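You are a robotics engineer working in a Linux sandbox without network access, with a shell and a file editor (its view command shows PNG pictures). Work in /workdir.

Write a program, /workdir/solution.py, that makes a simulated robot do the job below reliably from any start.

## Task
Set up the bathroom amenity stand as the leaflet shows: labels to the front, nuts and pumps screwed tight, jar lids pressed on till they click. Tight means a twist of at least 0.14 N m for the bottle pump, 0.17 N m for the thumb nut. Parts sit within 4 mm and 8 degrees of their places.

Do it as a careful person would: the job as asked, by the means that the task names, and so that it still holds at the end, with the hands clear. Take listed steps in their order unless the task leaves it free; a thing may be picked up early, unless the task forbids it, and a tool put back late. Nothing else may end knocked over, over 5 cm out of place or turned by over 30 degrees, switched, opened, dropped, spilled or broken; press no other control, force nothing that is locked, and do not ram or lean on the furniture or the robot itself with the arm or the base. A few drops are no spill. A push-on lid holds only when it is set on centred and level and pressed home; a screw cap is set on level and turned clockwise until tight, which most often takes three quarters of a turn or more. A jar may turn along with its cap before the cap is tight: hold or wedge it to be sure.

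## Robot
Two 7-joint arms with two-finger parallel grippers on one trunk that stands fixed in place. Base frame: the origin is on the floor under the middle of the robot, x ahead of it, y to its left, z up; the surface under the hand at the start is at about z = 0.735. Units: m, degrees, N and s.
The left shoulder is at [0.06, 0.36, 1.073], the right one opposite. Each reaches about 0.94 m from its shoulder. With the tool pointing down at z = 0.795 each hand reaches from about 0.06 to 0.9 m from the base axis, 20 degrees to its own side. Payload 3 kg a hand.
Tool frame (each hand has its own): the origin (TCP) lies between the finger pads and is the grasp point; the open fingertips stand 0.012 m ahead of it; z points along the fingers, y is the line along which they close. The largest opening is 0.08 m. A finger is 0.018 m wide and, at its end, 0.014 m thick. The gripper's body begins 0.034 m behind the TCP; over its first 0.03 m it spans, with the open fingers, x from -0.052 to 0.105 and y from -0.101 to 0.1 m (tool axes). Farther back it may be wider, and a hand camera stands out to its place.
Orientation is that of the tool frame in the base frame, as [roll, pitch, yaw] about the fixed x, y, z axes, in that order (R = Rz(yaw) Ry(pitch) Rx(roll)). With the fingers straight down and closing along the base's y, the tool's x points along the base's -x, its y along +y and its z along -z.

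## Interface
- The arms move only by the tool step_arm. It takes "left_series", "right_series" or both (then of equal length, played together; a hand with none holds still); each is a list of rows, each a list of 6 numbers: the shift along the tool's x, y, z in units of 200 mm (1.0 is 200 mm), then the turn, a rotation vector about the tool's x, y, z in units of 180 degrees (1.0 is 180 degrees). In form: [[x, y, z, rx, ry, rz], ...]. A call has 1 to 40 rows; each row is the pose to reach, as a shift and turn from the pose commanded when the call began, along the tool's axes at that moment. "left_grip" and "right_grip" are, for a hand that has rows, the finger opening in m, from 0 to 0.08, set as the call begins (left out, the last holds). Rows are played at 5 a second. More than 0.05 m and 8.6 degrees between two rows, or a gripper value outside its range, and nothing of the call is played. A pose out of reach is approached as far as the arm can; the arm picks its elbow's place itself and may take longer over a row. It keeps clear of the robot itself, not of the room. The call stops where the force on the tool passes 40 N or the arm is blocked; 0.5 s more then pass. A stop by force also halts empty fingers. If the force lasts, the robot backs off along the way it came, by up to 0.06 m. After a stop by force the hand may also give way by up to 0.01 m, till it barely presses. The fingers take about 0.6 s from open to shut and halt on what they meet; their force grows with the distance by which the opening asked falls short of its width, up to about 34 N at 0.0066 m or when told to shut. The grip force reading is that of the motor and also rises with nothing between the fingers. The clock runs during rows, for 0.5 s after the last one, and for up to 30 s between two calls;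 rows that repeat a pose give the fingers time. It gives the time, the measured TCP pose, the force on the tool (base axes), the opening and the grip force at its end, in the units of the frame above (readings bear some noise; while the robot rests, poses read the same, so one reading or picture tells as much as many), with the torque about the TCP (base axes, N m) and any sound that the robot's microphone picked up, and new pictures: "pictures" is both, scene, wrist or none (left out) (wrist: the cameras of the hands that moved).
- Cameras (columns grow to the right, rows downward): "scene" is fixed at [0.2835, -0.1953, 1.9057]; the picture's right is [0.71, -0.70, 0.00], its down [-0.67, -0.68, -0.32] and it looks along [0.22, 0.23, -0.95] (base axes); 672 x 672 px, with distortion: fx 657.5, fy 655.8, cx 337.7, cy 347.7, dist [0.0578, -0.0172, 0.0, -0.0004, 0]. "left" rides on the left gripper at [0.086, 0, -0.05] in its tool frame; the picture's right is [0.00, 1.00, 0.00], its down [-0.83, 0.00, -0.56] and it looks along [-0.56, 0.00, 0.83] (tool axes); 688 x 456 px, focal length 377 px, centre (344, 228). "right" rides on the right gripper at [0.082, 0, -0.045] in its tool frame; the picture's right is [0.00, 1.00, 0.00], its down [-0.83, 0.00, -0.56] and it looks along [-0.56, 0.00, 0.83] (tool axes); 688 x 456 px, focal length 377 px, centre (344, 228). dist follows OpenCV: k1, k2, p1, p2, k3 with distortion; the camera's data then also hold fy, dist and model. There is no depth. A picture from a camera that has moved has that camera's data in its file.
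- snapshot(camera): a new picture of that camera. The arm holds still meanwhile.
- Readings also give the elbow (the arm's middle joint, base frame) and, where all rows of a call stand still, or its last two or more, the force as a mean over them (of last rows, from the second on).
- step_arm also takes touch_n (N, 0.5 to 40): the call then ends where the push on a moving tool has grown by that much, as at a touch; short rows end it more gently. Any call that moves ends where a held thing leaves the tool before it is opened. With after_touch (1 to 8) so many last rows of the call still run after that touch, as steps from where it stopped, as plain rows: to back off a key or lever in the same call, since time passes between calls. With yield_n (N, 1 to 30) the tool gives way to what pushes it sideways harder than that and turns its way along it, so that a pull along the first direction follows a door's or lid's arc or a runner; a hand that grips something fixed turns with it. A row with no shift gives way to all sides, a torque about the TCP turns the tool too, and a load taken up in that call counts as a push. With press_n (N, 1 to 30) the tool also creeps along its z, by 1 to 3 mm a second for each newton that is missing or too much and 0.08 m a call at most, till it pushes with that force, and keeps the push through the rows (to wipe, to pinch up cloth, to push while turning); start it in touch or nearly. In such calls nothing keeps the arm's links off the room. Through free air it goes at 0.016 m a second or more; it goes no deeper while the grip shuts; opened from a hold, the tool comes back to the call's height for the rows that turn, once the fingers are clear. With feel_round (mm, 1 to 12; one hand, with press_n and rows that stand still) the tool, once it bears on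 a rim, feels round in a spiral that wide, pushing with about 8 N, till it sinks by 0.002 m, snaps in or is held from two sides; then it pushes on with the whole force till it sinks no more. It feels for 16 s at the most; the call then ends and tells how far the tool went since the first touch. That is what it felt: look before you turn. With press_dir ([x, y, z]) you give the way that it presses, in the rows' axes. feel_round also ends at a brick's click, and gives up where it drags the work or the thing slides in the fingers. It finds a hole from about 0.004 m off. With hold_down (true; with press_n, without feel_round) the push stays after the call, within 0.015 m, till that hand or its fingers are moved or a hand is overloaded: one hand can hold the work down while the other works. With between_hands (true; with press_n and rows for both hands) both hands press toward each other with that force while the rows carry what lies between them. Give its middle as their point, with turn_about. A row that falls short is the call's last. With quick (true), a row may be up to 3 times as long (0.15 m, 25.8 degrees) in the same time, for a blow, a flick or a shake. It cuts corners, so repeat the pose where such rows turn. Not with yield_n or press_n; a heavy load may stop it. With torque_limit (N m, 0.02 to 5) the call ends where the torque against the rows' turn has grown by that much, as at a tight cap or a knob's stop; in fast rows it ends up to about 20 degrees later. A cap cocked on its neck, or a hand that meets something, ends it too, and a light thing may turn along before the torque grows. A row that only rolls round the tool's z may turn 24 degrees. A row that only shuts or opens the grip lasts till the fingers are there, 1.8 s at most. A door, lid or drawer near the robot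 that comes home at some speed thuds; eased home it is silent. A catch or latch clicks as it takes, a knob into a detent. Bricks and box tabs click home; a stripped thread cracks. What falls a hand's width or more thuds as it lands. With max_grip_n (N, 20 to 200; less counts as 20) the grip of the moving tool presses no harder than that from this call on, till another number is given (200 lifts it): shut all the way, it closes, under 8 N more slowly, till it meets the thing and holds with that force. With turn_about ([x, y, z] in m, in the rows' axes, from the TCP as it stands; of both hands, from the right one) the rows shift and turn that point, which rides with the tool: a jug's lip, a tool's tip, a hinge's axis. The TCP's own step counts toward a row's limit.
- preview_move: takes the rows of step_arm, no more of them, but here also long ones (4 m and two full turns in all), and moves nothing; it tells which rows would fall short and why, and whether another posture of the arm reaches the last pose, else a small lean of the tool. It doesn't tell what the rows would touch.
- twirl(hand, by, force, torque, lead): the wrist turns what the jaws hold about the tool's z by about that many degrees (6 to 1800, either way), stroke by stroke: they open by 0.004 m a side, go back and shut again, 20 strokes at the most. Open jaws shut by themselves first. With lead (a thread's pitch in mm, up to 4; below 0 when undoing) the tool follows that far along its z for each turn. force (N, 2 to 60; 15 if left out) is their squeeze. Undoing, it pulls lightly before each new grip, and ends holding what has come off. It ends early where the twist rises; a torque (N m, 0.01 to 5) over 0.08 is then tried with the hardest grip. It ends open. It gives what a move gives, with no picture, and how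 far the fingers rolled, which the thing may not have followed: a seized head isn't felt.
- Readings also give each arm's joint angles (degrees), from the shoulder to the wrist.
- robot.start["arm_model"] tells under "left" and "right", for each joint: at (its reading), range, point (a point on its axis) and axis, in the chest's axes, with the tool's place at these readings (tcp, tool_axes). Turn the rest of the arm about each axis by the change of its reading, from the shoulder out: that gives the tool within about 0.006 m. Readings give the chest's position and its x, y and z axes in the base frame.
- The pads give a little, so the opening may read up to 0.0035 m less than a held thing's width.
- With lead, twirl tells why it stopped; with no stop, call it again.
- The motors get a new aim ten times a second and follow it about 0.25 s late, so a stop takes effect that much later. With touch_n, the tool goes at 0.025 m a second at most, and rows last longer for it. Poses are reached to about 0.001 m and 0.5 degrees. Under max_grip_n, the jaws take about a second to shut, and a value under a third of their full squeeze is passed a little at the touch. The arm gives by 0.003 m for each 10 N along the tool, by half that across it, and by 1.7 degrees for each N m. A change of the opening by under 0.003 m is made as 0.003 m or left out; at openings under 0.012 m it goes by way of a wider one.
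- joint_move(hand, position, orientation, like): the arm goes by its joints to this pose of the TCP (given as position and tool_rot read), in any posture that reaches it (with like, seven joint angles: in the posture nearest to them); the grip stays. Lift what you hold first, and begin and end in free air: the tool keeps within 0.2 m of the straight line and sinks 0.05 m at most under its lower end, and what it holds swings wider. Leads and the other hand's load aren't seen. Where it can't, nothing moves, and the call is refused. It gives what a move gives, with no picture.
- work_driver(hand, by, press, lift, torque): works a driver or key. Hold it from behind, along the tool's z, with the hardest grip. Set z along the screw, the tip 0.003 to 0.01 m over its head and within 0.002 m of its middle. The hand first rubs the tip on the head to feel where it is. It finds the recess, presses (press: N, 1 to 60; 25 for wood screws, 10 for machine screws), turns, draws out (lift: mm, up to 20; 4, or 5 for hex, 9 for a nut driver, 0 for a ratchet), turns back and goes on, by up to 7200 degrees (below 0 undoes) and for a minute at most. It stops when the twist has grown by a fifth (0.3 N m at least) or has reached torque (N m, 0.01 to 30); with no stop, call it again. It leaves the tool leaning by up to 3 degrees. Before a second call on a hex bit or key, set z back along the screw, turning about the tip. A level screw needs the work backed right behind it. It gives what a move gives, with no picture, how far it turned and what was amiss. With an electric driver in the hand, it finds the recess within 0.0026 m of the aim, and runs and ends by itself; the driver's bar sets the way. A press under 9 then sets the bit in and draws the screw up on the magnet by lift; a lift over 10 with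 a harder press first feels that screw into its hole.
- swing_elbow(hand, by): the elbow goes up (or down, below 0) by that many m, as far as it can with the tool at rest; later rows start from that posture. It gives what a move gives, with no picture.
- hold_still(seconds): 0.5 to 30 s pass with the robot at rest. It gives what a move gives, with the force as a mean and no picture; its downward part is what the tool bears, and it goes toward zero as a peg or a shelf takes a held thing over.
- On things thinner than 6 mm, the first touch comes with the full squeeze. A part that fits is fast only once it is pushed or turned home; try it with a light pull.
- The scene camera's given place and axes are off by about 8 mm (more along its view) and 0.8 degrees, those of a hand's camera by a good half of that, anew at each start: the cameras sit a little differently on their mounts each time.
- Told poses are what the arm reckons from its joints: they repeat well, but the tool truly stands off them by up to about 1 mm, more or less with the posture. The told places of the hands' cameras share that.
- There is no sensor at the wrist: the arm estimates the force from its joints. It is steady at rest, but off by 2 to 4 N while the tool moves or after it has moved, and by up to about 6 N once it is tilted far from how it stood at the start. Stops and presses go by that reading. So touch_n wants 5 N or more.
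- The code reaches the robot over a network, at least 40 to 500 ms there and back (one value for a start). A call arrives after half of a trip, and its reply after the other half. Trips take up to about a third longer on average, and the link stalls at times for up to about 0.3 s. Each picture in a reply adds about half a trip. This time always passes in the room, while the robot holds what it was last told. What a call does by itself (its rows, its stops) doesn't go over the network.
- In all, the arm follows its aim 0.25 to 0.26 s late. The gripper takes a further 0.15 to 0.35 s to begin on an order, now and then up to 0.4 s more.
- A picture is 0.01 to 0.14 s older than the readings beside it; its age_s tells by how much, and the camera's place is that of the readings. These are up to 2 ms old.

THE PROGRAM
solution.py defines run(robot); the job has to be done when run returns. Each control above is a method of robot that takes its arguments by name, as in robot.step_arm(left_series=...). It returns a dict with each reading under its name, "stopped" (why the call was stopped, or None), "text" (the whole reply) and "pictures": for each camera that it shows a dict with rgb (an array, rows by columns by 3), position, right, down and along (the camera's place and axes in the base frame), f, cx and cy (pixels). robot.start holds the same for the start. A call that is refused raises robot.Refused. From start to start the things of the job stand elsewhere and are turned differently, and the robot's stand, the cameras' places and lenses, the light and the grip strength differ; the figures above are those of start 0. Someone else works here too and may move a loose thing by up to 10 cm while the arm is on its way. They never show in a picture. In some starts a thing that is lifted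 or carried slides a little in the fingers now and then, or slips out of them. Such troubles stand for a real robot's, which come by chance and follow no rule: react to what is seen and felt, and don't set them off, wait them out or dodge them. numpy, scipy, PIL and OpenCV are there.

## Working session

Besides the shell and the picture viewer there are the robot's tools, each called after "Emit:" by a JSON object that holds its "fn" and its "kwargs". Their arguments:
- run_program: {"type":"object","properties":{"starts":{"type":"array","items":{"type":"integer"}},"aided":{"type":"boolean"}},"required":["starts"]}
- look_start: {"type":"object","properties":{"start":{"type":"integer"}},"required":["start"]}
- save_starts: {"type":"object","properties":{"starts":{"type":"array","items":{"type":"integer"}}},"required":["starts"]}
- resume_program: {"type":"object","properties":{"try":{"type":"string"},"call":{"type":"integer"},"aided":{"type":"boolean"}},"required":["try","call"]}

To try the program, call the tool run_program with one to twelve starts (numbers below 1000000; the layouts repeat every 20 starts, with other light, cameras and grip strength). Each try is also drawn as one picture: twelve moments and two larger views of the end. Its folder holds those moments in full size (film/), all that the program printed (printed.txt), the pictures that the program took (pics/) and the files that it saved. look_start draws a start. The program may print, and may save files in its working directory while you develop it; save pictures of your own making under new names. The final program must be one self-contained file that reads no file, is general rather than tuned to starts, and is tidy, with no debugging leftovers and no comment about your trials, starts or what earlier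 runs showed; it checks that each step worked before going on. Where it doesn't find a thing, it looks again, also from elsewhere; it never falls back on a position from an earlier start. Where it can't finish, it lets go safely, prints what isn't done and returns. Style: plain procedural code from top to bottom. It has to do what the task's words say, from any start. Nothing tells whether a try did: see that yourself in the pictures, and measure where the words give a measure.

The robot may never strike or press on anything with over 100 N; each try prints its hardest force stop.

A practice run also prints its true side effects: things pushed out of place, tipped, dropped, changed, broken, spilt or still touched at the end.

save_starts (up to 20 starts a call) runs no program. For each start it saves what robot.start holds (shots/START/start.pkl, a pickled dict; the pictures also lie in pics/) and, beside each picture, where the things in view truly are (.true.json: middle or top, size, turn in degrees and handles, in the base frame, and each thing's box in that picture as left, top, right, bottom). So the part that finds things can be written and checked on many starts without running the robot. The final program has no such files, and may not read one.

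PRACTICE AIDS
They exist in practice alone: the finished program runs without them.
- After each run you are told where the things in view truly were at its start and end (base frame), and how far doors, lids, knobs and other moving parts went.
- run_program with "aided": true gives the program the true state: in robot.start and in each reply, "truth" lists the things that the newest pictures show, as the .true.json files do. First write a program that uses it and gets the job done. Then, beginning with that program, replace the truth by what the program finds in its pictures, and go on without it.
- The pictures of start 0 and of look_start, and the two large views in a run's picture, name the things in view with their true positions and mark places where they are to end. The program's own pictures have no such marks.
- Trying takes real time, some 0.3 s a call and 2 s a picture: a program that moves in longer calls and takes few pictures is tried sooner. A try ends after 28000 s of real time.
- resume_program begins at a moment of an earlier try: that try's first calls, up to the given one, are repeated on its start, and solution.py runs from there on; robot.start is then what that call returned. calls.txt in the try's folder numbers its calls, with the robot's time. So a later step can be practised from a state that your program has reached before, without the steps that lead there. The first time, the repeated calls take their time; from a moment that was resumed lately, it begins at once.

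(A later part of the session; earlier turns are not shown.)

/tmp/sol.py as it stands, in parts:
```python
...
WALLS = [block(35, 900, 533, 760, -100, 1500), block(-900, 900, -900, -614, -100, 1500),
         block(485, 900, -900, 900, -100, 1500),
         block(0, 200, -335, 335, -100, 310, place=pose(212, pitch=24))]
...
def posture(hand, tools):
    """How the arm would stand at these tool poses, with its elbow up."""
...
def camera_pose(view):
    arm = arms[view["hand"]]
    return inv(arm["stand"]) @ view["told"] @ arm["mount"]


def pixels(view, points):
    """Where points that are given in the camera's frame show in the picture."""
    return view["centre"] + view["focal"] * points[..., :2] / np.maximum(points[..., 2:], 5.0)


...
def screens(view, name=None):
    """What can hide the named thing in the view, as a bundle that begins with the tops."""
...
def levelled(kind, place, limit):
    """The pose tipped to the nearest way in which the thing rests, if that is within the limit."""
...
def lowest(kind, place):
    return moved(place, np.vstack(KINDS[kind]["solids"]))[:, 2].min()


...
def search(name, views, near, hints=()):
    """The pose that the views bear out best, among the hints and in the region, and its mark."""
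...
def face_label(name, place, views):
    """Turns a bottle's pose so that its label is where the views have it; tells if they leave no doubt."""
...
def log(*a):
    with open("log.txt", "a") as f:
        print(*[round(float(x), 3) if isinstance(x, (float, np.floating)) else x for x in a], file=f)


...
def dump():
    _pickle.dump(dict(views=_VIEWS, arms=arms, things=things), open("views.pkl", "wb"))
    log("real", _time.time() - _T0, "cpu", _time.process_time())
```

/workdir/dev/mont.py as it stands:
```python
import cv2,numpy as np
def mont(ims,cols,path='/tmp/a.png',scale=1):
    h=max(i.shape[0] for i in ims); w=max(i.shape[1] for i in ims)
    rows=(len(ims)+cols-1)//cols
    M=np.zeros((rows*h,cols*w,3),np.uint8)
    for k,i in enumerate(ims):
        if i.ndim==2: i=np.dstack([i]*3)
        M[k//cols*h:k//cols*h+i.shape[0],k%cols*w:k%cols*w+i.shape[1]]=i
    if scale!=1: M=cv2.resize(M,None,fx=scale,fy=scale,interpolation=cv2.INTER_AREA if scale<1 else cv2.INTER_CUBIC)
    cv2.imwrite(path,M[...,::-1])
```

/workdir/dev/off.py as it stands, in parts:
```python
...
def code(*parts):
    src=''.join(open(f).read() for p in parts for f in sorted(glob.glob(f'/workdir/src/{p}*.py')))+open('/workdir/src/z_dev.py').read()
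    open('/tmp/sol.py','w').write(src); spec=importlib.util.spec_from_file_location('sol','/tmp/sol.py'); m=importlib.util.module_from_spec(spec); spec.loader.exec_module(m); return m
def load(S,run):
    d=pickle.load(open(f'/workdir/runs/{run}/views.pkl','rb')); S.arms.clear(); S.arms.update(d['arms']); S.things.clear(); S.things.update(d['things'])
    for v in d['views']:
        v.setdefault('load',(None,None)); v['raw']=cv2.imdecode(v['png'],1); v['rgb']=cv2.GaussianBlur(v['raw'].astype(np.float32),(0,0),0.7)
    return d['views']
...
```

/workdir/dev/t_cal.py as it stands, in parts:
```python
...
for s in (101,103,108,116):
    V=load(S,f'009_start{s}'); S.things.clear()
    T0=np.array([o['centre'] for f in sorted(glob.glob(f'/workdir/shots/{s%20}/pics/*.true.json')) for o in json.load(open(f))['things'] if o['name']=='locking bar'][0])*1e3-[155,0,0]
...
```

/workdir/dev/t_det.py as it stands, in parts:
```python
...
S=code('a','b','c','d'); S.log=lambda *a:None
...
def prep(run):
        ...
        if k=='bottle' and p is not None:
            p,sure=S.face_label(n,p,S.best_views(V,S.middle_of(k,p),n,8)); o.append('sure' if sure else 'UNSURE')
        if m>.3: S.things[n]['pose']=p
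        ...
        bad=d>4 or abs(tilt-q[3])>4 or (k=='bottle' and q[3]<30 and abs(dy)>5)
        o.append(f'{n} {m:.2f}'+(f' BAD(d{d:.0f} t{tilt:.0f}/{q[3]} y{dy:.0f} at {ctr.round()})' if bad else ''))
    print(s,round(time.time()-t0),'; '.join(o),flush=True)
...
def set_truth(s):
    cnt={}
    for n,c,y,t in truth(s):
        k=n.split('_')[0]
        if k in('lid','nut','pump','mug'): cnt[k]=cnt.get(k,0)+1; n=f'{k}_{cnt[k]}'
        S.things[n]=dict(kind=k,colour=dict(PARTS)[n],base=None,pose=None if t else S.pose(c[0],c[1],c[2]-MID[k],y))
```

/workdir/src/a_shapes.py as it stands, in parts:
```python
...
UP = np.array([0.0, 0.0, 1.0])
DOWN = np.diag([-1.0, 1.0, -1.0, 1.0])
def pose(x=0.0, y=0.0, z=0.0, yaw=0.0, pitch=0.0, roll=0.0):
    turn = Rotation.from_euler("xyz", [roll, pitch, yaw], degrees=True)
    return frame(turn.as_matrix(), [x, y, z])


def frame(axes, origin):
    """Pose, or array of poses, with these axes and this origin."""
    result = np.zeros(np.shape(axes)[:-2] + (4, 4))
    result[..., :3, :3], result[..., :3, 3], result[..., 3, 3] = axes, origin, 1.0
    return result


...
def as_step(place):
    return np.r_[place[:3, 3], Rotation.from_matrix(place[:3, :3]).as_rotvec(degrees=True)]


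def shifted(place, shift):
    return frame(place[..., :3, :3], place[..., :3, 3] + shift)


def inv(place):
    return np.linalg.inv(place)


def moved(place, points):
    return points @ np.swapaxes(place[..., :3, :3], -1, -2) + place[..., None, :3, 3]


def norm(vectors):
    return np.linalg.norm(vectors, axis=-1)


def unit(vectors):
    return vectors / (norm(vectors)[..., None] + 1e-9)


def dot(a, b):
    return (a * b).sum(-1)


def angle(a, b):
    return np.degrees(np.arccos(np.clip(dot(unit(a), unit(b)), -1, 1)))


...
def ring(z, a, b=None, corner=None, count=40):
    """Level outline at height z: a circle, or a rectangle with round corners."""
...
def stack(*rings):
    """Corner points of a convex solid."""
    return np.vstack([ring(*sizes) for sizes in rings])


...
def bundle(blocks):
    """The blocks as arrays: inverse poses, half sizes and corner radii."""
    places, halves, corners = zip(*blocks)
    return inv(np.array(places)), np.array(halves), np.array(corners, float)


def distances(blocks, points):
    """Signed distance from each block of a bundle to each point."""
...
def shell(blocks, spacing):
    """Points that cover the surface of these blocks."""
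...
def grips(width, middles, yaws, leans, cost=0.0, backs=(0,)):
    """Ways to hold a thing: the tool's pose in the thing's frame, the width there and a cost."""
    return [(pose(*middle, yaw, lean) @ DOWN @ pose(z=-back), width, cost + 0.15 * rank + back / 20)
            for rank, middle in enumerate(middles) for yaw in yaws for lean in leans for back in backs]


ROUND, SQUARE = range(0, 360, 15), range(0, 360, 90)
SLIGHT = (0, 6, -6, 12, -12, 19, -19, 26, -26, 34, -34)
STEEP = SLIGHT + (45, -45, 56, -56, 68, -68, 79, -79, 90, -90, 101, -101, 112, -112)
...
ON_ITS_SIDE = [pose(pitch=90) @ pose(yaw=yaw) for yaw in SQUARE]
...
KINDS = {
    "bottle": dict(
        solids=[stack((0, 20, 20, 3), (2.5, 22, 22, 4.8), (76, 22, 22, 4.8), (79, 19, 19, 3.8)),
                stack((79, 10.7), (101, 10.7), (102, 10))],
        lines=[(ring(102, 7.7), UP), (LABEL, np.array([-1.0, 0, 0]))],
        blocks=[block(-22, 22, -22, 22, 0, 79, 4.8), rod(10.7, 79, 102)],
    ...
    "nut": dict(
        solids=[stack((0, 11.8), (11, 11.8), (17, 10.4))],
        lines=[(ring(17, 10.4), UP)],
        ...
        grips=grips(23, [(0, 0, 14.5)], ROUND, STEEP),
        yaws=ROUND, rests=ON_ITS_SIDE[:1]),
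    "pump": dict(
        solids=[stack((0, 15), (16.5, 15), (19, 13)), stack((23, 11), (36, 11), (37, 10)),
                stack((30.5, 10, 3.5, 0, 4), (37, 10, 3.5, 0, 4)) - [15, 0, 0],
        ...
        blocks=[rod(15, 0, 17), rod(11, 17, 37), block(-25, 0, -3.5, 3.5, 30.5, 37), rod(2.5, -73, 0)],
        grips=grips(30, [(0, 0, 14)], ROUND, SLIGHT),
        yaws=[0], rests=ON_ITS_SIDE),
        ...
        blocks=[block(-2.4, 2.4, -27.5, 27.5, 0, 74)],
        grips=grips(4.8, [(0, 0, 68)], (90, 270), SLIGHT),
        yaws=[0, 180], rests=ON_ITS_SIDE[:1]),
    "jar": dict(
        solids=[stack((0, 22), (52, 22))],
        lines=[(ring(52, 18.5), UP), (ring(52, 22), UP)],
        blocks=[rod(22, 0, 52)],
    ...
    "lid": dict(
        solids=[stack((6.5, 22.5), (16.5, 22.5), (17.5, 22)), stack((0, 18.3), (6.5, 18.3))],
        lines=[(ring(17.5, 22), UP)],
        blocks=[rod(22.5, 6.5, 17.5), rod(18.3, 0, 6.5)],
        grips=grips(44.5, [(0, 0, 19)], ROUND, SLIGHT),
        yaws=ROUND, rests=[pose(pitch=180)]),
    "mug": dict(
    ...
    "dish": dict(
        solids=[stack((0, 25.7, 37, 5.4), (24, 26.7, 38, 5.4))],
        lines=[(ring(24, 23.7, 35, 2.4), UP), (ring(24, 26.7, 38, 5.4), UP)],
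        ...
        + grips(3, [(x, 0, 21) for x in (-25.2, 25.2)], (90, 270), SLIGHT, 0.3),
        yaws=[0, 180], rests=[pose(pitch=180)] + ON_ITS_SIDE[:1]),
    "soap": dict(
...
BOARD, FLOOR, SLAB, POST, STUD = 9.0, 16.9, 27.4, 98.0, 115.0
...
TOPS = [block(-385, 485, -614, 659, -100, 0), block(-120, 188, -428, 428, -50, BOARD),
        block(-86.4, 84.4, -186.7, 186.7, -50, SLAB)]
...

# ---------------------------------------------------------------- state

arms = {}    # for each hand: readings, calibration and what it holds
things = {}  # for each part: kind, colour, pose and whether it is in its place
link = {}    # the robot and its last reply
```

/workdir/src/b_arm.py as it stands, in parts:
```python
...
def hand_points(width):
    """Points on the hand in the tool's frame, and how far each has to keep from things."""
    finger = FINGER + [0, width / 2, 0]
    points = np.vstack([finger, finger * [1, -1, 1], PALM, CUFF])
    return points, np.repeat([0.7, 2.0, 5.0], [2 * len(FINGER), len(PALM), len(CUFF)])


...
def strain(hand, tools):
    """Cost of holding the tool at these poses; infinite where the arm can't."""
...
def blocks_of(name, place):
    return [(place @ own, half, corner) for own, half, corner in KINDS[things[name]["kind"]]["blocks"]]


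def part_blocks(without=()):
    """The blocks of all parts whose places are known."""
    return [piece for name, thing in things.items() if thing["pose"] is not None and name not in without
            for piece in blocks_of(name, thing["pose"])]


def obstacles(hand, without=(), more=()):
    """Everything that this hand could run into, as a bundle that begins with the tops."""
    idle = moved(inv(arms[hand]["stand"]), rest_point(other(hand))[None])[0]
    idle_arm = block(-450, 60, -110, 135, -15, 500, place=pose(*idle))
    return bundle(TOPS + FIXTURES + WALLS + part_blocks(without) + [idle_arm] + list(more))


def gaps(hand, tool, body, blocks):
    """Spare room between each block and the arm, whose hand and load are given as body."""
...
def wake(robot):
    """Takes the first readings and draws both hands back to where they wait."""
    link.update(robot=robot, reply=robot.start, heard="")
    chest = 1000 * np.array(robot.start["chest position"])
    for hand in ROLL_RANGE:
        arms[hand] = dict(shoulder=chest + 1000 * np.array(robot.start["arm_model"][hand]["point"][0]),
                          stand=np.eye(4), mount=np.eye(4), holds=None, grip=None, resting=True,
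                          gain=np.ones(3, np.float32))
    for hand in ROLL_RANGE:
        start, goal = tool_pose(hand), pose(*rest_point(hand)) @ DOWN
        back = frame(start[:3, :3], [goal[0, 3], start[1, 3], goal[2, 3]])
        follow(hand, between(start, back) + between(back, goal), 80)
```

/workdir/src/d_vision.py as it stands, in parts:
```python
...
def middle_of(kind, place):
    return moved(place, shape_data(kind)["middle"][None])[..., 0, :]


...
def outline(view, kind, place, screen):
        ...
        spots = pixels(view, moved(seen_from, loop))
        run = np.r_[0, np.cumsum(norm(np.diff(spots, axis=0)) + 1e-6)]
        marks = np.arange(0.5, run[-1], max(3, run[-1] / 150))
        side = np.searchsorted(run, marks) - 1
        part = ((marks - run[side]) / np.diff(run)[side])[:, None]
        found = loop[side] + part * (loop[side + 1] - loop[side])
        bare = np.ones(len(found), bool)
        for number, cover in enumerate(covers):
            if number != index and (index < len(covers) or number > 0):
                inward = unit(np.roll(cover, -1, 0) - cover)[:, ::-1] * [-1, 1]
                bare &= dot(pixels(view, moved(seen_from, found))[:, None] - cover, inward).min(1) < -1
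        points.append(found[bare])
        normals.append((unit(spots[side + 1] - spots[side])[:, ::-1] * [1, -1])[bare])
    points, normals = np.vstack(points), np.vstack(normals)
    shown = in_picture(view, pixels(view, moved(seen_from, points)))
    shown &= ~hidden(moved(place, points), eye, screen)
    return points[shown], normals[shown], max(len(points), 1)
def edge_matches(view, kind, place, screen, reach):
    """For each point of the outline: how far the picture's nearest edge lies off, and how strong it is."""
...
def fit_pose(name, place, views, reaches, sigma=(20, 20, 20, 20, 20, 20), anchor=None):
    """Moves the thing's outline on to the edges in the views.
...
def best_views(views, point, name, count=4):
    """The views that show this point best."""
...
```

View /tmp/a.png

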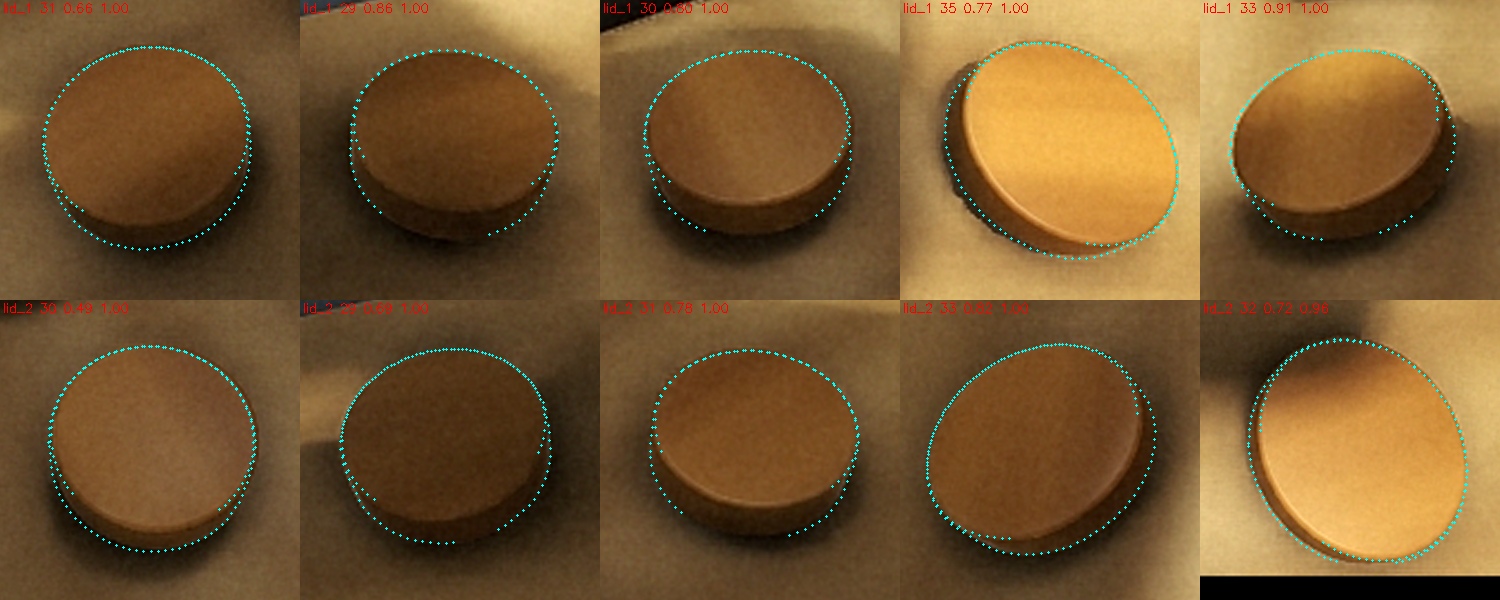

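```bash
cd /workdir; python3 - <<'E'
p='src/d_vision.py'; s=open(p).read()
s=s.replace("if number != index and (index < len(covers) or number > 0):","if number != index < len(covers):")
open(p,'w').write(s)
p='src/a_shapes.py'; s=open(p).read()
s=s.replace("yaws=ROUND, rests=[pose(pitch=180)]),","yaws=ROUND, rests=[]),").replace("rests=[pose(pitch=180)] + ON_ITS_SIDE[:1]),","rests=ON_ITS_SIDE[:1]),")
open(p,'w').write(s)
E
cd dev; cat > t_shape.py <<'E'
from t_det import *
from scipy.optimize import minimize
np.set_printoptions(precision=2,suppress=True)
D=[]
for s in (101,103,108,116):
    V=prep(f'009_start{s}'); set_truth(s)
    D.append((V,{h:dict(a) for h,a in S.arms.items()},{n:dict(t) for n,t in S.things.items()}))
def use(d):
    S.arms.update(d[1]); S.things.clear(); S.things.update(d[2]); return d[0]
def resid(kind):
    """mean outward offset (mm) of edges by height of the model point"""
    R=[]
    for d in D:
        V=use(d)
        for n,t in S.things.items():
            if t['kind']!=kind or t['pose'] is None: continue
            W=S.best_views(V,S.middle_of(kind,t['pose']),n,5)
            p=S.fit_pose(n,t['pose'],W,(6,4,3,2),(20,20,.2,.05,.05,20))
            for v in W:
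                m=S.edge_matches(v,kind,p,S.screens(v,n),3)
                if m is None: continue
                cam=S.inv(S.camera_pose(v))@p; u=S.pixels(v,m['local'])
                rad=S.unit(m['points']*[1,1,0]); 
                jr=S.dot(S.pixels(v,S.moved(cam,m['points']+rad*.1))-u,m['normals'])*10; jz=S.dot(S.pixels(v,S.moved(cam,m['points']+S.UP*.1))-u,m['normals'])*10
                ok=m['height']>3
                R.append(np.c_[m['points'][:,2],S.norm(m['points'][:,:2]),jr,jz,m['offset']][ok])
    R=np.vstack(R); out=[]
    keys=np.round(R[:,:2]*[1,1 if kind in('lid','jar','mug','nut') else 0]); U,c=np.unique(keys,axis=0,return_counts=True)
    for k in U[c>0.04*len(R)]:
        r=R[(keys==k).all(1)]; x=np.zeros(2)
        for _ in range(8):
            w=1/(1+((r[:,4]-r[:,2:4]@x)/.5)**2); x=np.linalg.solve(r[:,2:4].T*w@r[:,2:4]+np.eye(2),r[:,2:4].T@(w*r[:,4]))
        out.append(f'z{k[0]:.0f},r{k[1]:.0f}(n{len(r)}): dr{x[0]:+.2f} dz{x[1]:+.2f}')
    print(kind,'; '.join(out))
for k in sys.argv[1:]: resid(k)
E
OMP_NUM_THREADS=1 python3 t_shape.py lid jar mug nut dish bottle pump soap
```

```text
lid z6,r22(n1142): dr-0.07 dz-0.00; z16,r22(n954): dr-0.12 dz+0.44; z18,r22(n3850): dr+0.21 dz-0.15
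jar z0,r22(n1162): dr-0.02 dz+1.05; z52,r18(n2582): dr+0.32 dz-0.12; z52,r22(n4758): dr+0.11 dz-0.08
mug z2,r26(n716): dr+0.13 dz+0.61; z78,r25(n2594): dr-0.01 dz-0.02; z78,r29(n4415): dr+0.05 dz+0.03
nut z0,r12(n738): dr+0.19 dz+0.87; z11,r12(n205): dr+0.22 dz+0.01; z17,r10(n2011): dr+0.10 dz-0.09
dish z0,r0(n618): dr+0.74 dz+1.47; z24,r0(n3438): dr+0.21 dz-0.27
bottle z2,r0(n1362): dr-0.27 dz-0.16; z23,r0(n451): dr-0.02 dz+0.04; z63,r0(n377): dr+0.02 dz+0.10; z76,r0(n1324): dr-0.23 dz+0.75; z102,r0(n1899): dr-0.02 dz-0.07
pump z0,r0(n1167): dr-0.02 dz+0.24; z16,r0(n550): dr-0.31 dz-1.11; z30,r0(n302): dr-0.68 dz+0.53; z36,r0(n930): dr-0.35 dz+0.13; z37,r0(n661): dr-0.23 dz-0.15
soap z4,r0(n114): dr+0.18 dz+0.03; z7,r0(n97): dr+0.01 dz+0.02; z19,r0(n60): dr-0.18 dz+0.35; z22,r0(n141): dr-0.03 dz-0.04; z25,r0(n44): dr+0.21 dz+0.13
```

```bash
cd /workdir; python3 - <<'E'
p='src/a_shapes.py'; s=open(p).read()
s=s.replace("(76, 22, 22, 4.8), (79, 19","(76.6, 21.9, 21.9, 4.8), (79, 19")
s=s.replace("stack((0, 11.8), (11, 11.8), (17, 10.4))","stack((0, 11), (1, 11.9), (11, 11.9), (17, 10.4))")
s=s.replace("stack((0, 15), (16.5, 15), (19, 13)), stack((23, 11), (36, 11), (37, 10))","stack((0, 15), (15.5, 14.8), (19, 12.5)), stack((23, 10.7), (36, 10.7), (37, 9.8))")
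s=s.replace("solids=[stack((0, 22), (52, 22))]","solids=[stack((0, 21), (1.2, 22), (52, 22.1))]").replace("ring(52, 18.5), UP), (ring(52, 22), UP)","ring(52, 18.8), UP), (ring(52, 22.1), UP)")
s=s.replace("stack((6.5, 22.5), (16.5, 22.5), (17.5, 22))","stack((6.5, 22.4), (17, 22.4), (17.4, 22.1))").replace("ring(17.5, 22), UP","ring(17.4, 22.1), UP")
s=s.replace("stack((0, 25.7, 37, 5.4), (24, 26.7, 38, 5.4))","stack((0, 25.2, 36.5, 4.4), (1.5, 26.4, 37.7, 5.4), (24, 26.8, 38.1, 5.4))")
open(p,'w').write(s)
E
cd dev; sed -i "s/^        o.append(f'{n} {m:.2f}'+/        if bad or m<.75: o.append(f'{n} {m:.2f}'+/; s/o.append('sure' if sure else 'UNSURE')/o+=[] if sure else ['UNSURE']/" t_det.py;  (OMP_NUM_THREADS=1 python3 t_det.py 100 102 105 106 101 103 108 115 > /tmp/d1.txt 2>&1 &  OMP_NUM_THREADS=1 python3 t_det.py 107 110 111 113 116 117 119 > /tmp/d2.txt 2>&1; wait); cat /tmp/d1.txt /tmp/d2.txt
```

```text
100 54 UNSURE
102 53 lid_2 0.75 BAD(d17 t0/0 y-7 at [ -54. -229.   18.])
105 55 bottle_o 0.72; lid_1 0.87 BAD(d9 t0/0 y-14 at [ -66. -327.   18.]); pump_2 0.73; pump_3 0.72
106 53 jar_b 0.74; pump_3 0.68
101 76 pump_3 0.71
103 73 pump_3 0.72; dish 0.72
Traceback (most recent call last):
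  File "/workdir/dev/t_det.py", line 23, in <module>
    V=prep(glob.glob(f'/workdir/runs/00[89]_start{s}')[-1].split('/')[-1]); V=V[:23] if len(V)<30 else V; T=truth(s)
  File "/workdir/dev/t_det.py", line 6, in prep
    V=load(S,run)
  File "/workdir/dev/off.py", line 9, in load
    d=pickle.load(open(f'/workdir/runs/{run}/views.pkl','rb')); S.arms.clear(); S.arms.update(d['arms']); S.things.clear(); S.things.update(d['things'])
                  ~~~~^^^^^^^^^^^^^^^^^^^^^^^^^^^^^^^^^^^^^^^
FileNotFoundError: [Errno 2] No such file or directory: '/workdir/runs/008_start108/views.pkl'
107 58 
110 53 
111 49 
113 52 lid_2 0.76 BAD(d22 t0/0 y1 at [ -48. -226.   17.])
116 72 
117 53 UNSURE; bottle_p 0.74; lid_1 0.87 BAD(d14 t0/0 y0 at [ -62. -231.   17.]); pump_1 0.75; pump_2 0.74; pump_3 0.70
119 57 lid_2 0.78 BAD(d17 t0/0 y9 at [ -76. -244.   18.])
```

```bash
cd /workdir
python3 - <<'E'
p='src/a_shapes.py'; s=open(p).read()
s=s.replace('''        grips=grips(30, [(0, 0, 14)], ROUND, SLIGHT),''','''        grips=grips(30, [(0, 0, 14)], [yaw for yaw in ROUND if abs(yaw % 180 - 90) > 40], STEEP),''')
s=s.replace('''grips(4.8, [(0, 0, 68)], (90, 270), SLIGHT),''','''grips(4.8, [(0, 0, 68)], (90, 270), SLIGHT)
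        + grips(55, [(0, 0, 62)], (0, 180), STEEP, 1.0, (0, 12, 16)),''')
s=s.replace('''# ---------------------------------------------------------------- state
''','''# The leaflet's steps: each part with its kind, its colour, its place and the part that it goes on.
PARTS = [
    ("shampoo bottle", "bottle", "orange", (45, 107, FLOOR), None),
    ("shower gel bottle", "bottle", "green", (45, 42, FLOOR), None),
    ("body lotion bottle", "bottle", "purple", (45, -23, FLOOR), None),
    ("locking bar", "bar", "white", (45, 42, POST), None),
    ("left thumb nut", "nut", "brass", (45, 157, 106), "locking bar"),
    ("right thumb nut", "nut", "brass", (45, -73, 106), "locking bar"),
    ("shampoo pump", "pump", "black", (45, 107, 107), "shampoo bottle"),
    ("shower gel pump", "pump", "black", (45, 42, 107), "shower gel bottle"),
    ("body lotion pump", "pump", "black", (45, -23, 107), "body lotion bottle"),
    ("sign", "sign", "teal", (45.4, -138.2, FLOOR), None),
    ("blue jar", "jar", "blue", (-45, 12, FLOOR), None),
    ("pink jar", "jar", "pink", (-45, -50, FLOOR), None),
    ("blue jar's lid", "lid", "tan", (-45, 12, 62.4), "blue jar"),
    ("pink jar's lid", "lid", "tan", (-45, -50, 62.4), "pink jar"),
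    ("right mug", "mug", "white", (-45, 78, FLOOR), None),
    ("left mug", "mug", "white", (-45, 148, FLOOR), None),
    ("soap dish", "dish", "white", (-45, -132.2, FLOOR), None),
    ("soap", "soap", "yellow", (-45, -132.2, FLOOR + 3), "soap dish"),
]

# For each kind: how far over its place it is let go or starts to screw, and how deep it is in by then.
SEATS = dict(bottle=(0, 10.5), bar=(0, 21), nut=(6.4, 3), pump=(9.5, 76), sign=(0, 10.5), jar=(0, 10.5),
             lid=(0, 6.5), mug=(0, 10.5), dish=(0, 10.5), soap=(7.5, 13))

# Where the holders beside the stand would have their parts; these are the first poses to be checked.
HOLDERS = dict(bar=[pose(155, 0, 21)], sign=[pose(35, -405, BOARD, 90)],
               pump=[pose(145, y, 90) for y in (261, 323, 385)])

# ---------------------------------------------------------------- state
''')
open(p,'w').write(s)
E
cat > src/e_plan.py <<'E'
# ---------------------------------------------------------------- planning

NO_MOVE = dict(cost=np.inf)
ASKEW = [(pose(yaw=yaw, roll=tilt), abs(tilt) / 15 + abs(yaw) / 12)
         for tilt in (0, 11, -11, 21, -21) for yaw in (0, 12, -12, 24, -24)]


def way_out(tool):
    """The way by which open fingers come to a thing and leave it: upward, between the jaws."""
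    return unit(UP - tool[:3, 1] * tool[2, 1])


def room_cost(hand, name, place, grip, width):
    """What the lack of room round the thing costs for this grip, and the opening to use there."""
    tool, own = place @ grip, blocks_of(name, place)
    key = (hand, width, tuple(np.round(tool[:3].ravel() + 0.001, 2)))
    if key not in link["rooms"]:
        blocks, above = obstacles(hand, [name], own), shifted(tool, 60 * way_out(tool))
        way = [shifted(tool, back * way_out(tool)) for back in (0, 15, 35)] \
            + [shifted(above, rise * UP) for rise in (0, 45, 100)]
        best = (np.inf, 0)
        for slack, cost in ((2.5, 0.9), (5, 0.3), (9, 0.0)):
            wide, room = min(width + 2 * slack, 80), np.inf
            for step in way:
                spare = gaps(hand, step, hand_points(wide), blocks)
                room = min(room, spare[len(TOPS):-len(own)].min(), np.inf if spare.min() > 0 else -1)
                if room < 0:
                    break
            if room > 0:
                best = min(best, (cost + max(8 - room, 0) / 5, wide))
            elif spare[:-len(own)].min() < 0:
                break
        link["rooms"][key] = best
    return link["rooms"][key]


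def reach_cost(hand, tools):
    """The strain at these poses and above them, with a surcharge near poses that have failed."""
    cost = np.maximum(strain(hand, tools), strain(hand, shifted(tools, 80 * UP)))
    for failed in arms[hand]["failed"]:
        apart = norm(tools[:, :3, 3] - failed[:3, 3]) / 120 + norm(tools[:, :3, 0] - failed[:3, 0]) \
            + 2 * norm(tools[:, :3, 2] - failed[:3, 2])
        cost = cost + 2 * np.maximum(1 - apart, 0)
    return cost


def best_put(hand, name, grip, width, targets, limit=9.0):
    """The cheapest of the target poses for a thing that is held by this grip."""
    best, costs = NO_MOVE, reach_cost(hand, targets @ grip)
    for index in np.argsort(costs):
        if costs[index] >= min(limit, best["cost"] - 0.05):
            break
        cost, wide = room_cost(hand, name, targets[index], grip, width)
        if costs[index] + cost < min(limit, best["cost"]):
            best = dict(cost=costs[index] + cost, target=targets[index], release=wide)
    return best


def best_move(name, place, targets, lean=180, askew=False, limit=9.0):
    """The cheapest hand, grip and target for bringing the thing from its place to one of the targets.

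    lean limits the tool's slant at the target. askew allows grips that don't meet the thing squarely.
    """
    options = [(grip @ turn, width, cost + more) for grip, width, cost in KINDS[things[name]["kind"]]["grips"]
               for turn, more in (ASKEW if askew else ASKEW[:1])]
    holds, widths, prices = (np.array(column) for column in zip(*options))
    slant = angle((targets[0] @ holds)[:, :3, 2], -UP)
    hands, best = list(arms), dict(cost=limit)
    costs = np.array([prices + reach_cost(hand, place @ holds) for hand in hands])
    bounds = costs + np.where(slant < lean, slant / 20, np.inf)
    for side, index in zip(*np.unravel_index(np.argsort(bounds, axis=None)[:6000], bounds.shape)):
        if bounds[side, index] >= best["cost"] - 0.1:
            break
        hand, grip, width, cost = hands[side], holds[index], widths[index], costs[side, index]
        if cost + reach_cost(hand, targets @ grip).min() < best["cost"]:
            room, wide = room_cost(hand, name, place, grip, width)
            put = best_put(hand, name, grip, width, targets, best["cost"] - cost - room)
            if put is not NO_MOVE:
                best = dict(put, cost=cost + room + put["cost"], hand=hand, grip=grip, width=width,
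                            wide=wide, targets=targets)
    return best if "hand" in best else NO_MOVE


def seats(name):
    """The poses in which the part can be set into its place."""
    kind = things[name]["kind"]
    seat = shifted(things[name]["goal"], SEATS[kind][0] * UP)
    return np.array([seat @ pose(yaw=yaw) for yaw in KINDS[kind]["yaws"]])


def free_places(name, attitude=np.eye(4)):
    """Poses in which the thing, tipped like attitude, can be set down on free table between the arms."""
    kind, middle = things[name]["kind"], inv(arms["left"]["stand"])[1, 3]
    blocks, skin = bundle(TOPS[1:] + part_blocks([name])), shell(KINDS[kind]["blocks"], 15)
    centred = frame(attitude[:3, :3], np.zeros(3))
    centred = shifted(centred, -middle_of(kind, centred) * [1, 1, 0] - lowest(kind, centred) * UP)
    yaws = KINDS[kind]["yaws"] if kind == "bar" else ROUND[::2]
    spots = []
    for x in (-170, -205, -240, -280):
        for y in middle + np.arange(-240, 241, 40):
            places = np.array([pose(x, y, 0, yaw) @ centred for yaw in yaws])
            places = places[places[:, 0, 2] < 0.4]
            room = distances(blocks, moved(places, skin).reshape(-1, 3)).min(1)
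            if room.min() > 12:
                crowd = np.maximum(80 - room[2:], 0).sum() / 60
                spots.append((abs(y - middle) / 150 + abs(x + 175) / 100 + crowd, len(spots), places))
    if not spots:
        raise RuntimeError("no free room on the table")
    return np.vstack([places for _, _, places in sorted(spots)[:4]])


def plan_move(name, park=False):
    """The next move for a part: into its place if that can be done well, else on to free table."""
    link["rooms"] = {}
    kind, place = things[name]["kind"], things[name]["pose"]
    lean = 2 if kind in ("nut", "lid") else 180
    move = NO_MOVE if park else dict(best_move(name, place, seats(name), lean), final=True)
    if move["cost"] > 3 and kind not in ("pump", "sign"):
        relay = best_move(name, place, free_places(name), limit=7)
        if relay["cost"] > 3 and place[2, 2] > 0.7:
            relay = best_move(name, place, free_places(name), askew=True)
        if relay is NO_MOVE and place[2, 2] < 0.8:
            lying = free_places(name, place if levelled(kind, place, 50) is None else levelled(kind, place, 50))
            relay = best_move(name, place, lying, askew=True, limit=12)
        if relay is not NO_MOVE:
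            onward = best_move(name, relay["target"], seats(name), lean) if np.isfinite(move["cost"]) else relay
            if relay["cost"] + onward["cost"] + 1 < move["cost"]:
                move = dict(relay, final=False)
    if not np.isfinite(move["cost"]):
        raise RuntimeError("no grip has room")
    log("plan", name, move["hand"], "final" if move["final"] else "relay", move["cost"], "grip", as_step(move["grip"] @ DOWN), move["width"], move["wide"], move["release"], "to", as_step(move["target"]))  # DEV
    return move

E
sed -i 's/gain=np.ones(3, np.float32))/gain=np.ones(3, np.float32), failed=[])/; s/link.update(robot=robot, reply=robot.start, heard="")/link.update(robot=robot, reply=robot.start, heard="", rooms={})/' src/b_arm.py
cat > dev/t_world.py <<'E'
"""detect all parts in the survey runs once, keep the worlds for planner tests"""
from t_det import *
import t_det
KEY={'bottle_o':'shampoo bottle','bottle_g':'shower gel bottle','bottle_p':'body lotion bottle'}
for s in map(int,sys.argv[1:]):
    V=prep(sorted(glob.glob(f'/workdir/runs/00[89]_start{s}'))[-1].split('/')[-1]); V=V[:23] if len(V)<30 else V
    S.things.clear()
    for n,k,c,g,b in S.PARTS: S.things[n]=dict(kind=k,colour=c,pose=None,base=None,goal=S.pose(*g))
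    for n in sorted(S.things,key=lambda n:S.things[n]['colour']=='white'):
        k=S.things[n]['kind']; m,p=S.search(n,V,((-380,-610),(400,600)),S.HOLDERS.get(k,[]))
        if k=='bottle': p,sure=S.face_label(n,p,S.best_views(V,S.middle_of(k,p),n,8))
        S.things[n]['pose']=p
    pickle.dump((S.arms,S.things),open(f'/workdir/dev/world{s%20}.pkl','wb'))
E
cd dev; (OMP_NUM_THREADS=1 python3 t_world.py 100 102 105 106 101 103 108 115 &  OMP_NUM_THREADS=1 python3 t_world.py 107 110 111 113 116 117 119; wait); ls *.pkl
```

```text
cal14.pkl
world0.pkl
world1.pkl
world10.pkl
world11.pkl
world13.pkl
world15.pkl
world16.pkl
world17.pkl
world19.pkl
world2.pkl
world3.pkl
world5.pkl
world6.pkl
world7.pkl
world8.pkl
```

```bash
cd /workdir/dev; cat > t_plan.py <<'E'
from off import *
import time
S=code('a','b','c','d','e'); S.log=lambda *a:None
def world(s):
    A,T=pickle.load(open(f'/workdir/dev/world{s}.pkl','rb')); S.arms.clear(); S.arms.update(A); S.things.clear(); S.things.update(T)
    for a in A.values(): a['failed']=[]
    S.link['rooms']={}
    for k in('nut','pump','lid','mug'):
        N=sorted([n for n in T if T[n]['kind']==k],key=lambda n:T[n]['goal'][1,3]); P=sorted([T[n]['pose'] for n in N],key=lambda p:p[1,3])
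        for n,p in zip(N,P): T[n]['pose']=p
if __name__=='__main__':
  for s in map(int,sys.argv[1:]):
    world(s); o=[]; T0=time.time()
    for n,park in [('locking bar',True)]+[(n,False) for n in S.things]:
        for k in range(4):
            t0=time.time()
            try: m=S.plan_move(n,park)
            except RuntimeError as e: o.append(f'{n} FAIL {e} ({time.time()-t0:.0f}s)'); S.things[n]['pose']=S.things[n]['goal']; break
            a=S.angle((S.things[n]['pose']@m['grip'])[:3,2],-S.UP); b=S.angle((m['target']@m['grip'])[:3,2],-S.UP)
            if not m['final'] or m['cost']>2.2: o.append(f"{n[:9]}/{n[-3:]} {m['hand'][0]}{'' if m['final'] else 'R'} {m['cost']:.1f} {a:.0f}>{b:.0f}"+(f" ({time.time()-t0:.0f}s)" if time.time()-t0>5 else ''))
            S.things[n]['pose']=S.things[n]['goal'] if m['final'] else m['target']
            if m['final'] or park: break
    print(s,S.arms['left']['stand'][:2,3].round(),round(time.time()-T0),'; '.join(o),flush=True)
E
(OMP_NUM_THREADS=1 timeout 550 python3 t_plan.py 0 2 5 6 1 3 8 > /tmp/d1.txt 2>&1 &  OMP_NUM_THREADS=1 timeout 550 python3 t_plan.py 7 10 11 13 16 17 19 15 > /tmp/d2.txt 2>&1; wait); cat /tmp/d1.txt /tmp/d2.txt
```

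```text
0 [588. -20.] 51 locking bar FAIL no grip has room (7s); shampoo bottle FAIL no grip has room (23s); soap dish/ish lR 1.1 3>6; soap dish/ish rR 0.4 0>0; soap dish/ish rR 0.2 0>0; soap dish/ish rR 0.2 0>0; soap/oap r 2.5 7>6
2 [685. -20.] 27 locking bar FAIL no grip has room (1s); body lotion bottle FAIL no grip has room (7s); right thu/nut lR 0.0 0>0; soap dish/ish rR 3.0 15>6; soap dish/ish lR 0.0 0>0; soap dish/ish lR 0.0 0>0; soap dish/ish lR 0.0 0>0
5 [587. -70.] 42 locking bar FAIL no grip has room (5s); shampoo b/tle lR 3.0 11>11; shampoo b/tle rR 5.0 34>56; shower ge/tle lR 0.0 0>0 (6s); shampoo pump FAIL no grip has room (0s); shower gel pump FAIL no grip has room (0s); body lotion pump FAIL no grip has room (0s); right mug FAIL no grip has room (7s); soap dish/ish lR 0.3 0>0; soap dish/ish lR 0.2 0>0; soap dish/ish lR 0.2 0>0; soap dish/ish lR 0.2 0>0; soap/oap r 2.5 0>0
6 [ 635. -120.] 39 locking bar FAIL no grip has room (4s); shampoo b/tle lR 0.0 0>0 (5s); shower ge/tle lR 3.4 11>11; shower ge/tle lR 5.1 0>90; right thu/nut lR 0.0 0>0; shampoo pump FAIL no grip has room (0s); body lotion pump FAIL no grip has room (0s); soap dish/ish lR 0.0 0>0; soap dish/ish lR 0.0 0>0; soap dish/ish lR 0.0 0>0; soap dish/ish lR 0.0 0>0
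1 [ 686. -171.] 30 locking bar FAIL no grip has room (3s); shampoo b/tle lR 0.6 0>0; shower ge/tle lR 0.0 0>0 (5s); body loti/tle r 3.0 12>12; shampoo pump FAIL no grip has room (0s); shower gel pump FAIL no grip has room (0s); body lotion pump FAIL no grip has room (0s); soap dish/ish lR 0.0 0>0; soap dish/ish lR 0.0 0>0; soap dish/ish lR 0.0 0>0; soap dish/ish lR 0.0 0>0
3 [685. -70.] 32 locking bar FAIL no grip has room (1s); shower ge/tle l 2.3 0>0; body loti/tle lR 0.0 0>0 (5s); right thu/nut lR 0.0 0>0; body loti/ump l 2.7 6>6; soap dish/ish rR 0.3 0>0; soap dish/ish lR 0.0 0>0; soap dish/ish lR 0.0 0>0; soap dish/ish lR 0.0 0>0; soap/oap r 2.8 17>0
8 [ 637. -120.] 52 locking bar FAIL no grip has room (4s); shampoo b/tle l 2.8 0>0; shower ge/tle l 2.3 0>0; body lotion bottle FAIL no grip has room (21s); right thu/nut lR 0.0 0>0; shampoo pump FAIL no grip has room (0s); shower gel pump FAIL no grip has room (0s); body lotion pump FAIL no grip has room (0s); soap dish/ish rR 0.3 6>0; soap dish/ish rR 0.0 0>0; soap dish/ish rR 0.0 0>0; soap dish/ish rR 0.0 0>0; soap/oap r 3.3 11>6
7 [635.  81.] 47 locking bar FAIL no grip has room (4s); shampoo b/tle lR 3.0 11>11; shampoo b/tle rR 4.9 34>56; shower ge/tle l 2.7 0>0; shampoo pump FAIL no grip has room (0s); shower gel pump FAIL no grip has room (0s); body lotion pump FAIL no grip has room (0s); left mug/mug rR 0.0 0>0 (8s); soap dish/ish rR 3.0 13>0; soap dish/ish rR 0.0 0>0; soap dish/ish rR 0.0 0>0; soap dish/ish rR 0.0 0>0; soap/oap r 2.7 15>0
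10 [586. -19.] 45 locking bar FAIL no grip has room (6s); shampoo b/tle lR 1.7 0>0; shampoo b/tle lR 4.9 34>56; shower ge/tle l 2.7 0>0; body loti/tle l 2.4 0>0; right mug/mug rR 2.6 10>10; right mug/mug l 4.6 33>56 (10s); soap dish/ish lR 0.3 0>0; soap dish/ish lR 0.2 0>0; soap dish/ish lR 0.2 0>0; soap dish/ish lR 0.2 0>0; soap/oap r 2.9 13>6
11 [ 588. -170.] 43 locking bar FAIL no grip has room (5s); shower ge/tle l 2.2 0>0 (5s); shampoo pump FAIL no grip has room (0s); right mug/mug rR 1.0 10>10; right mug/mug l 6.0 13>79 (13s); soap dish/ish rR 0.4 2>6; soap dish/ish rR 0.4 0>0; soap dish/ish rR 0.2 0>0; soap dish/ish rR 0.2 0>0; soap/oap r 2.7 12>0
13 [686.  29.] 36 locking bar FAIL no grip has room (1s); shampoo b/tle lR 1.6 0>0; shampoo b/tle lR 4.9 34>56; body loti/tle l 2.3 0>0; left mug/mug r 2.3 6>6; soap dish/ish lR 1.1 8>12; soap dish/ish lR 0.0 0>0; soap dish/ish lR 0.0 0>0; soap dish/ish lR 0.0 0>0; soap/oap r 2.5 10>0
16 [687. -20.] 32 locking bar FAIL no grip has room (1s); shampoo b/tle lR 2.4 0>0; shampoo b/tle lR 5.0 0>90; shower ge/tle l 2.3 0>0; body loti/tle l 2.6 0>0; right thu/nut lR 0.0 0>0; soap dish/ish lR 0.0 0>0; soap dish/ish lR 0.0 0>0; soap dish/ish lR 0.0 0>0; soap dish/ish lR 0.0 0>0; soap/oap r 2.7 10>6
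17 [ 585. -171.] 46 locking bar FAIL no grip has room (7s); shampoo b/tle lR 4.1 16>16 (5s); shampoo b/tle rR 4.9 34>56; body loti/tle r 2.4 0>0 (8s); shampoo pump FAIL no grip has room (1s); body loti/ump l 2.4 0>0; soap dish/ish rR 0.9 12>0; soap dish/ish rR 0.3 0>0; soap dish/ish rR 0.3 0>0; soap dish/ish rR 0.3 0>0; soap/oap r 2.3 0>0
19 [635. -20.] 38 locking bar FAIL no grip has room (4s); shampoo b/tle lR 0.7 2>12; shower ge/tle lR 0.0 0>0 (8s); shampoo pump FAIL no grip has room (0s); shower gel pump FAIL no grip has room (0s); body lotion pump FAIL no grip has room (0s); soap dish/ish lR 1.7 8>6; soap dish/ish rR 0.1 0>0; soap dish/ish rR 0.0 0>0; soap dish/ish rR 0.0 0>0
15 [ 686. -120.] 31 locking bar FAIL no grip has room (2s); shower ge/tle lR 0.0 0>0; body loti/tle lR 0.0 0>0 (5s); right thu/nut lR 0.0 0>0; shampoo pump FAIL no grip has room (0s); shower gel pump FAIL no grip has room (0s); body lotion pump FAIL no grip has room (0s); soap dish/ish rR 2.8 10>0; soap dish/ish lR 0.0 0>0; soap dish/ish lR 0.0 0>0; soap dish/ish lR 0.0 0>0; soap/oap r 2.3 0>0
```

```bash
cd /workdir/dev; cat > t_why.py <<'E'
from t_plan import *
from collections import Counter
np.set_printoptions(precision=1,suppress=True,linewidth=200)
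def why(hand,name,place,grip,width,slack=2.5):
    tool=place@grip
    if not np.isfinite(S.reach_cost(hand,tool[None])[0]):
        p=S.posture(hand,tool); return 'strain'+(' span' if p['span']>700 else '')
    labels=['table','board','slab']+['post']*2+['stud']*2+['racktop','rackleg','rackleg','holder','sup','sup']+['partition','rwall','bwall','leaflet']+[n for n,t in S.things.items() if t['pose'] is not None and n!=name for _ in S.KINDS[t['kind']]['blocks']]+['idle']+['own']*9
    B=S.obstacles(hand,[name],S.blocks_of(name,place)); body=S.hand_points(min(80,width+2*slack))
    for back in(0,15,35,60,105,160):
        st=S.shifted(tool,back*S.way_out(tool)); g=S.gaps(hand,st,body,B)
        if g.min()<0:
            i=g.argmin(); d=S.distances(B,S.moved(st,body[0]))[i]-body[1]; j=d.argmin()
            return f'{labels[i]}:'+('arm' if d[j]>g[i]+1e-6 else {0.7:'finger',2:'palm',5:'cuff'}[body[1][j]]), round(g[i],1), back
    return 'ok'
def hist(hand,name,place,askew=False):
    C=Counter(); best={}
    for g,w,c in S.KINDS[S.things[name]['kind']]['grips']:
        for t,_ in (S.ASKEW if askew else S.ASKEW[:1]):
            r=why(hand,name,place,g@t,w); k=r if isinstance(r,str) else r[0]; C[k]+=1
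            if not isinstance(r,str): best[k]=max(best.get(k,(-99,)),r[1:])
    print(hand,name,S.as_step(place),[(k,n,best.get(k,'')) for k,n in C.most_common()])
def upto(n):
    for m in S.things:
        if m==n: break
        S.things[m]['pose']=S.things[m]['goal']
if __name__=='__main__':
    world(0); n='locking bar'; hist('left',n,S.things[n]['pose']); hist('left',n,S.free_places(n)[0])
    n='shampoo bottle'; hist('left',n,S.things[n]['pose'])
    n='soap dish'; upto(n); hist('right',n,S.things[n]['goal'])
    world(5); n='shampoo pump'; upto(n); hist('left',n,S.things[n]['pose']); hist('left',n,S.seats(n)[0])
    n='right mug'; upto(n); hist('right',n,S.things[n]['pose']); print([(m,S.as_step(t['pose'])) for m,t in S.things.items() if 'mug' in m])
E
python3 t_why.py | sed 's/np.float64//g'
```

```text
left locking bar [154.   -0.2  20.2  -0.   -0.   -0. ] [('strain span', 52, ''), ('leaflet:palm', 44, ((-15.5), 0)), ('strain', 28, '')]
left locking bar [-170.   -15.8    0.     0.     0.     0. ] [('strain', 62, ''), ('table:finger', 55, ((-0.1), 0)), ('ok', 7, '')]
left shampoo bottle [ 177.3  446.9    6.8  -20.5  -10.5 -121.5] [('strain span', 726, ''), ('partition:arm', 488, ((-10.3), 0)), ('strain', 239, ''), ('partition:cuff', 181, ((-62.6), 0)), ('shower gel pump:arm', 27, ((-11.3), 0)), ('shampoo pump:palm', 25, ((-6.5), 0)), ('table:arm', 23, ((-79.5), 0)), ('body lotion bottle:arm', 21, ((-19.5), 0)), ('shampoo pump:cuff', 10, ((-7.7), 0)), ('racktop:arm', 10, ((-14.9), 0)), ('partition:palm', 5, ((-30.0), 0)), ('board:arm', 4, ((-28.0), 0)), ('shower gel pump:cuff', 2, ((-9.9), 0)), ('own:palm', 2, ((-14.1), 0)), ('board:palm', 1, ((-28.8), 0))]
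right soap dish [ -45.  -132.2   16.9    0.     0.     0. ] [('slab:finger', 36, ((-2.7), 0)), ('strain', 21, ''), ('pink jar:palm', 6, ((-9.9), 0)), ("pink jar's lid:palm", 3, ((-5.3), 0))]
left shampoo pump [143.8 385.   88.8   0.    0.    1.4] [('strain', 105, ''), ('strain span', 101, ''), ('partition:arm', 54, ((-0.7), 0)), ('racktop:finger', 50, ((-1.3), 0)), ('shower gel pump:palm', 17, ((-3.2), 0)), ('board:arm', 6, ((-9.0), 0)), ('partition:cuff', 5, ((-5.2), 0)), ('soap dish:arm', 4, ((-27.9), 0)), ('table:arm', 3, ((-47.0), 0)), ('own:finger', 2, ((-1.9), 0)), ('racktop:cuff', 1, ((-9.0), 0)), ('rackleg:cuff', 1, ((-7.3), 0)), ('board:palm', 1, ((-29.7), 0))]
left shampoo pump [ 45.  107.  116.5   0.    0.    0. ] [('ok', 138, ''), ('strain', 88, ''), ('strain span', 78, ''), ('own:finger', 20, ((-0.3), 0)), ('shower gel pump:arm', 6, ((-20.8), 0)), ('shower gel bottle:palm', 4, ((-3.3), 0)), ('left thumb nut:finger', 3, ((-4.7), 0)), ('table:arm', 3, ((-19.3), 0)), ('left thumb nut:palm', 2, ((-0.3), 0)), ('slab:arm', 2, ((-19.6), 0)), ('body lotion bottle:cuff', 2, ((-10.7), 0)), ('soap dish:arm', 1, ((-29.3), 0)), ('own:palm', 1, ((-0.8), 0)), ('locking bar:palm', 1, ((-5.2), 0)), ('board:arm', 1, ((-28.3), 0))]
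right right mug [ 218.3 -373.2   25.3  -37.1   80.9  -26.5] [('strain span', 2253, ''), ('leaflet:palm', 101, ((-16.9), 0)), ('strain', 19, ''), ('leaflet:finger', 13, ((-12.1), 0)), ('leaflet:cuff', 6, ((-64.5), 0)), ('table:palm', 3, ((-35.5), 0)), ('board:arm', 2, ((-86.6), 0)), ('table:arm', 2, (-99,)), ('table:cuff', 1, ((-54.7), 0))]
[('right mug', array([ 218.3, -373.2,   25.3,  -37.1,   80.9,  -26.5])), ('left mug', array([ 150. , -286.1,    8.8,    0. ,    0. ,    3. ]))]
```

```bash
cd /workdir; python3 - <<'E'
import json,glob,numpy as np
names=set()
for s in range(20):
    T={}
    for f in sorted(glob.glob(f'shots/{s}/pics/*.true.json')):
        for o in json.load(open(f))['things']: T.setdefault(o['name'],o); names.add(o['name'])
    o0=np.r_[np.array(T['locking bar']['centre'][:2])-[.155,0] if 'locking bar' in T else np.array(T['small sign']['centre'][:2])-[.035,-.405],.735]
    L=[(n,(1e3*(np.array(o['centre'])-o0)).round(),o.get('size'),o['yaw'],o['tilt']) for n,o in T.items() if 'leaf' in n or 'card' in n or 'sheet' in n]
    print(s,L)
print(names)
E
cd dev; cat > /tmp/v.py <<'E'
import sys; sys.path.insert(0,'/workdir/dev')
from t_det import *
ims=[]
for s in (100,102,105,110,111,117):
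    V=prep(f'008_start{s}'); v=V[23]; im=np.clip(v['raw']*S.arms[v['hand']]['gain'],0,255).astype(np.uint8)
    b=S.WALLS[3]; P=S.moved(b[0],np.array([[-b[1][0],y,z] for y in np.linspace(-335,335,41) for z in (-105,205)]+[[-b[1][0],y,z] for y in (-335,335) for z in np.linspace(-105,205,20)]))
    for u in S.pixels(v,S.moved(S.inv(S.camera_pose(v)),P)): cv2.circle(im,(int(u[0]),int(u[1])),1,(255,0,0),-1)
    ims.append(im[::-1,::-1] if S.camera_pose(v)[2,1]>0 else im)
mont(ims,3,scale=.8)
E
python3 /tmp/v.py
```

```text
0 []
1 []
2 []
3 []
4 []
5 []
6 []
7 []
8 []
9 []
10 []
11 []
12 []
13 []
14 []
15 []
16 []
17 []
18 []
19 []
{'bottle pump', 'shower gel bottle', 'cotton pad jar', 'locking bar', 'soap bar', 'soap dish', 'small sign', 'cotton bud jar', 'body lotion bottle', 'tooth mug', 'shampoo bottle', 'thumb nut'}
```

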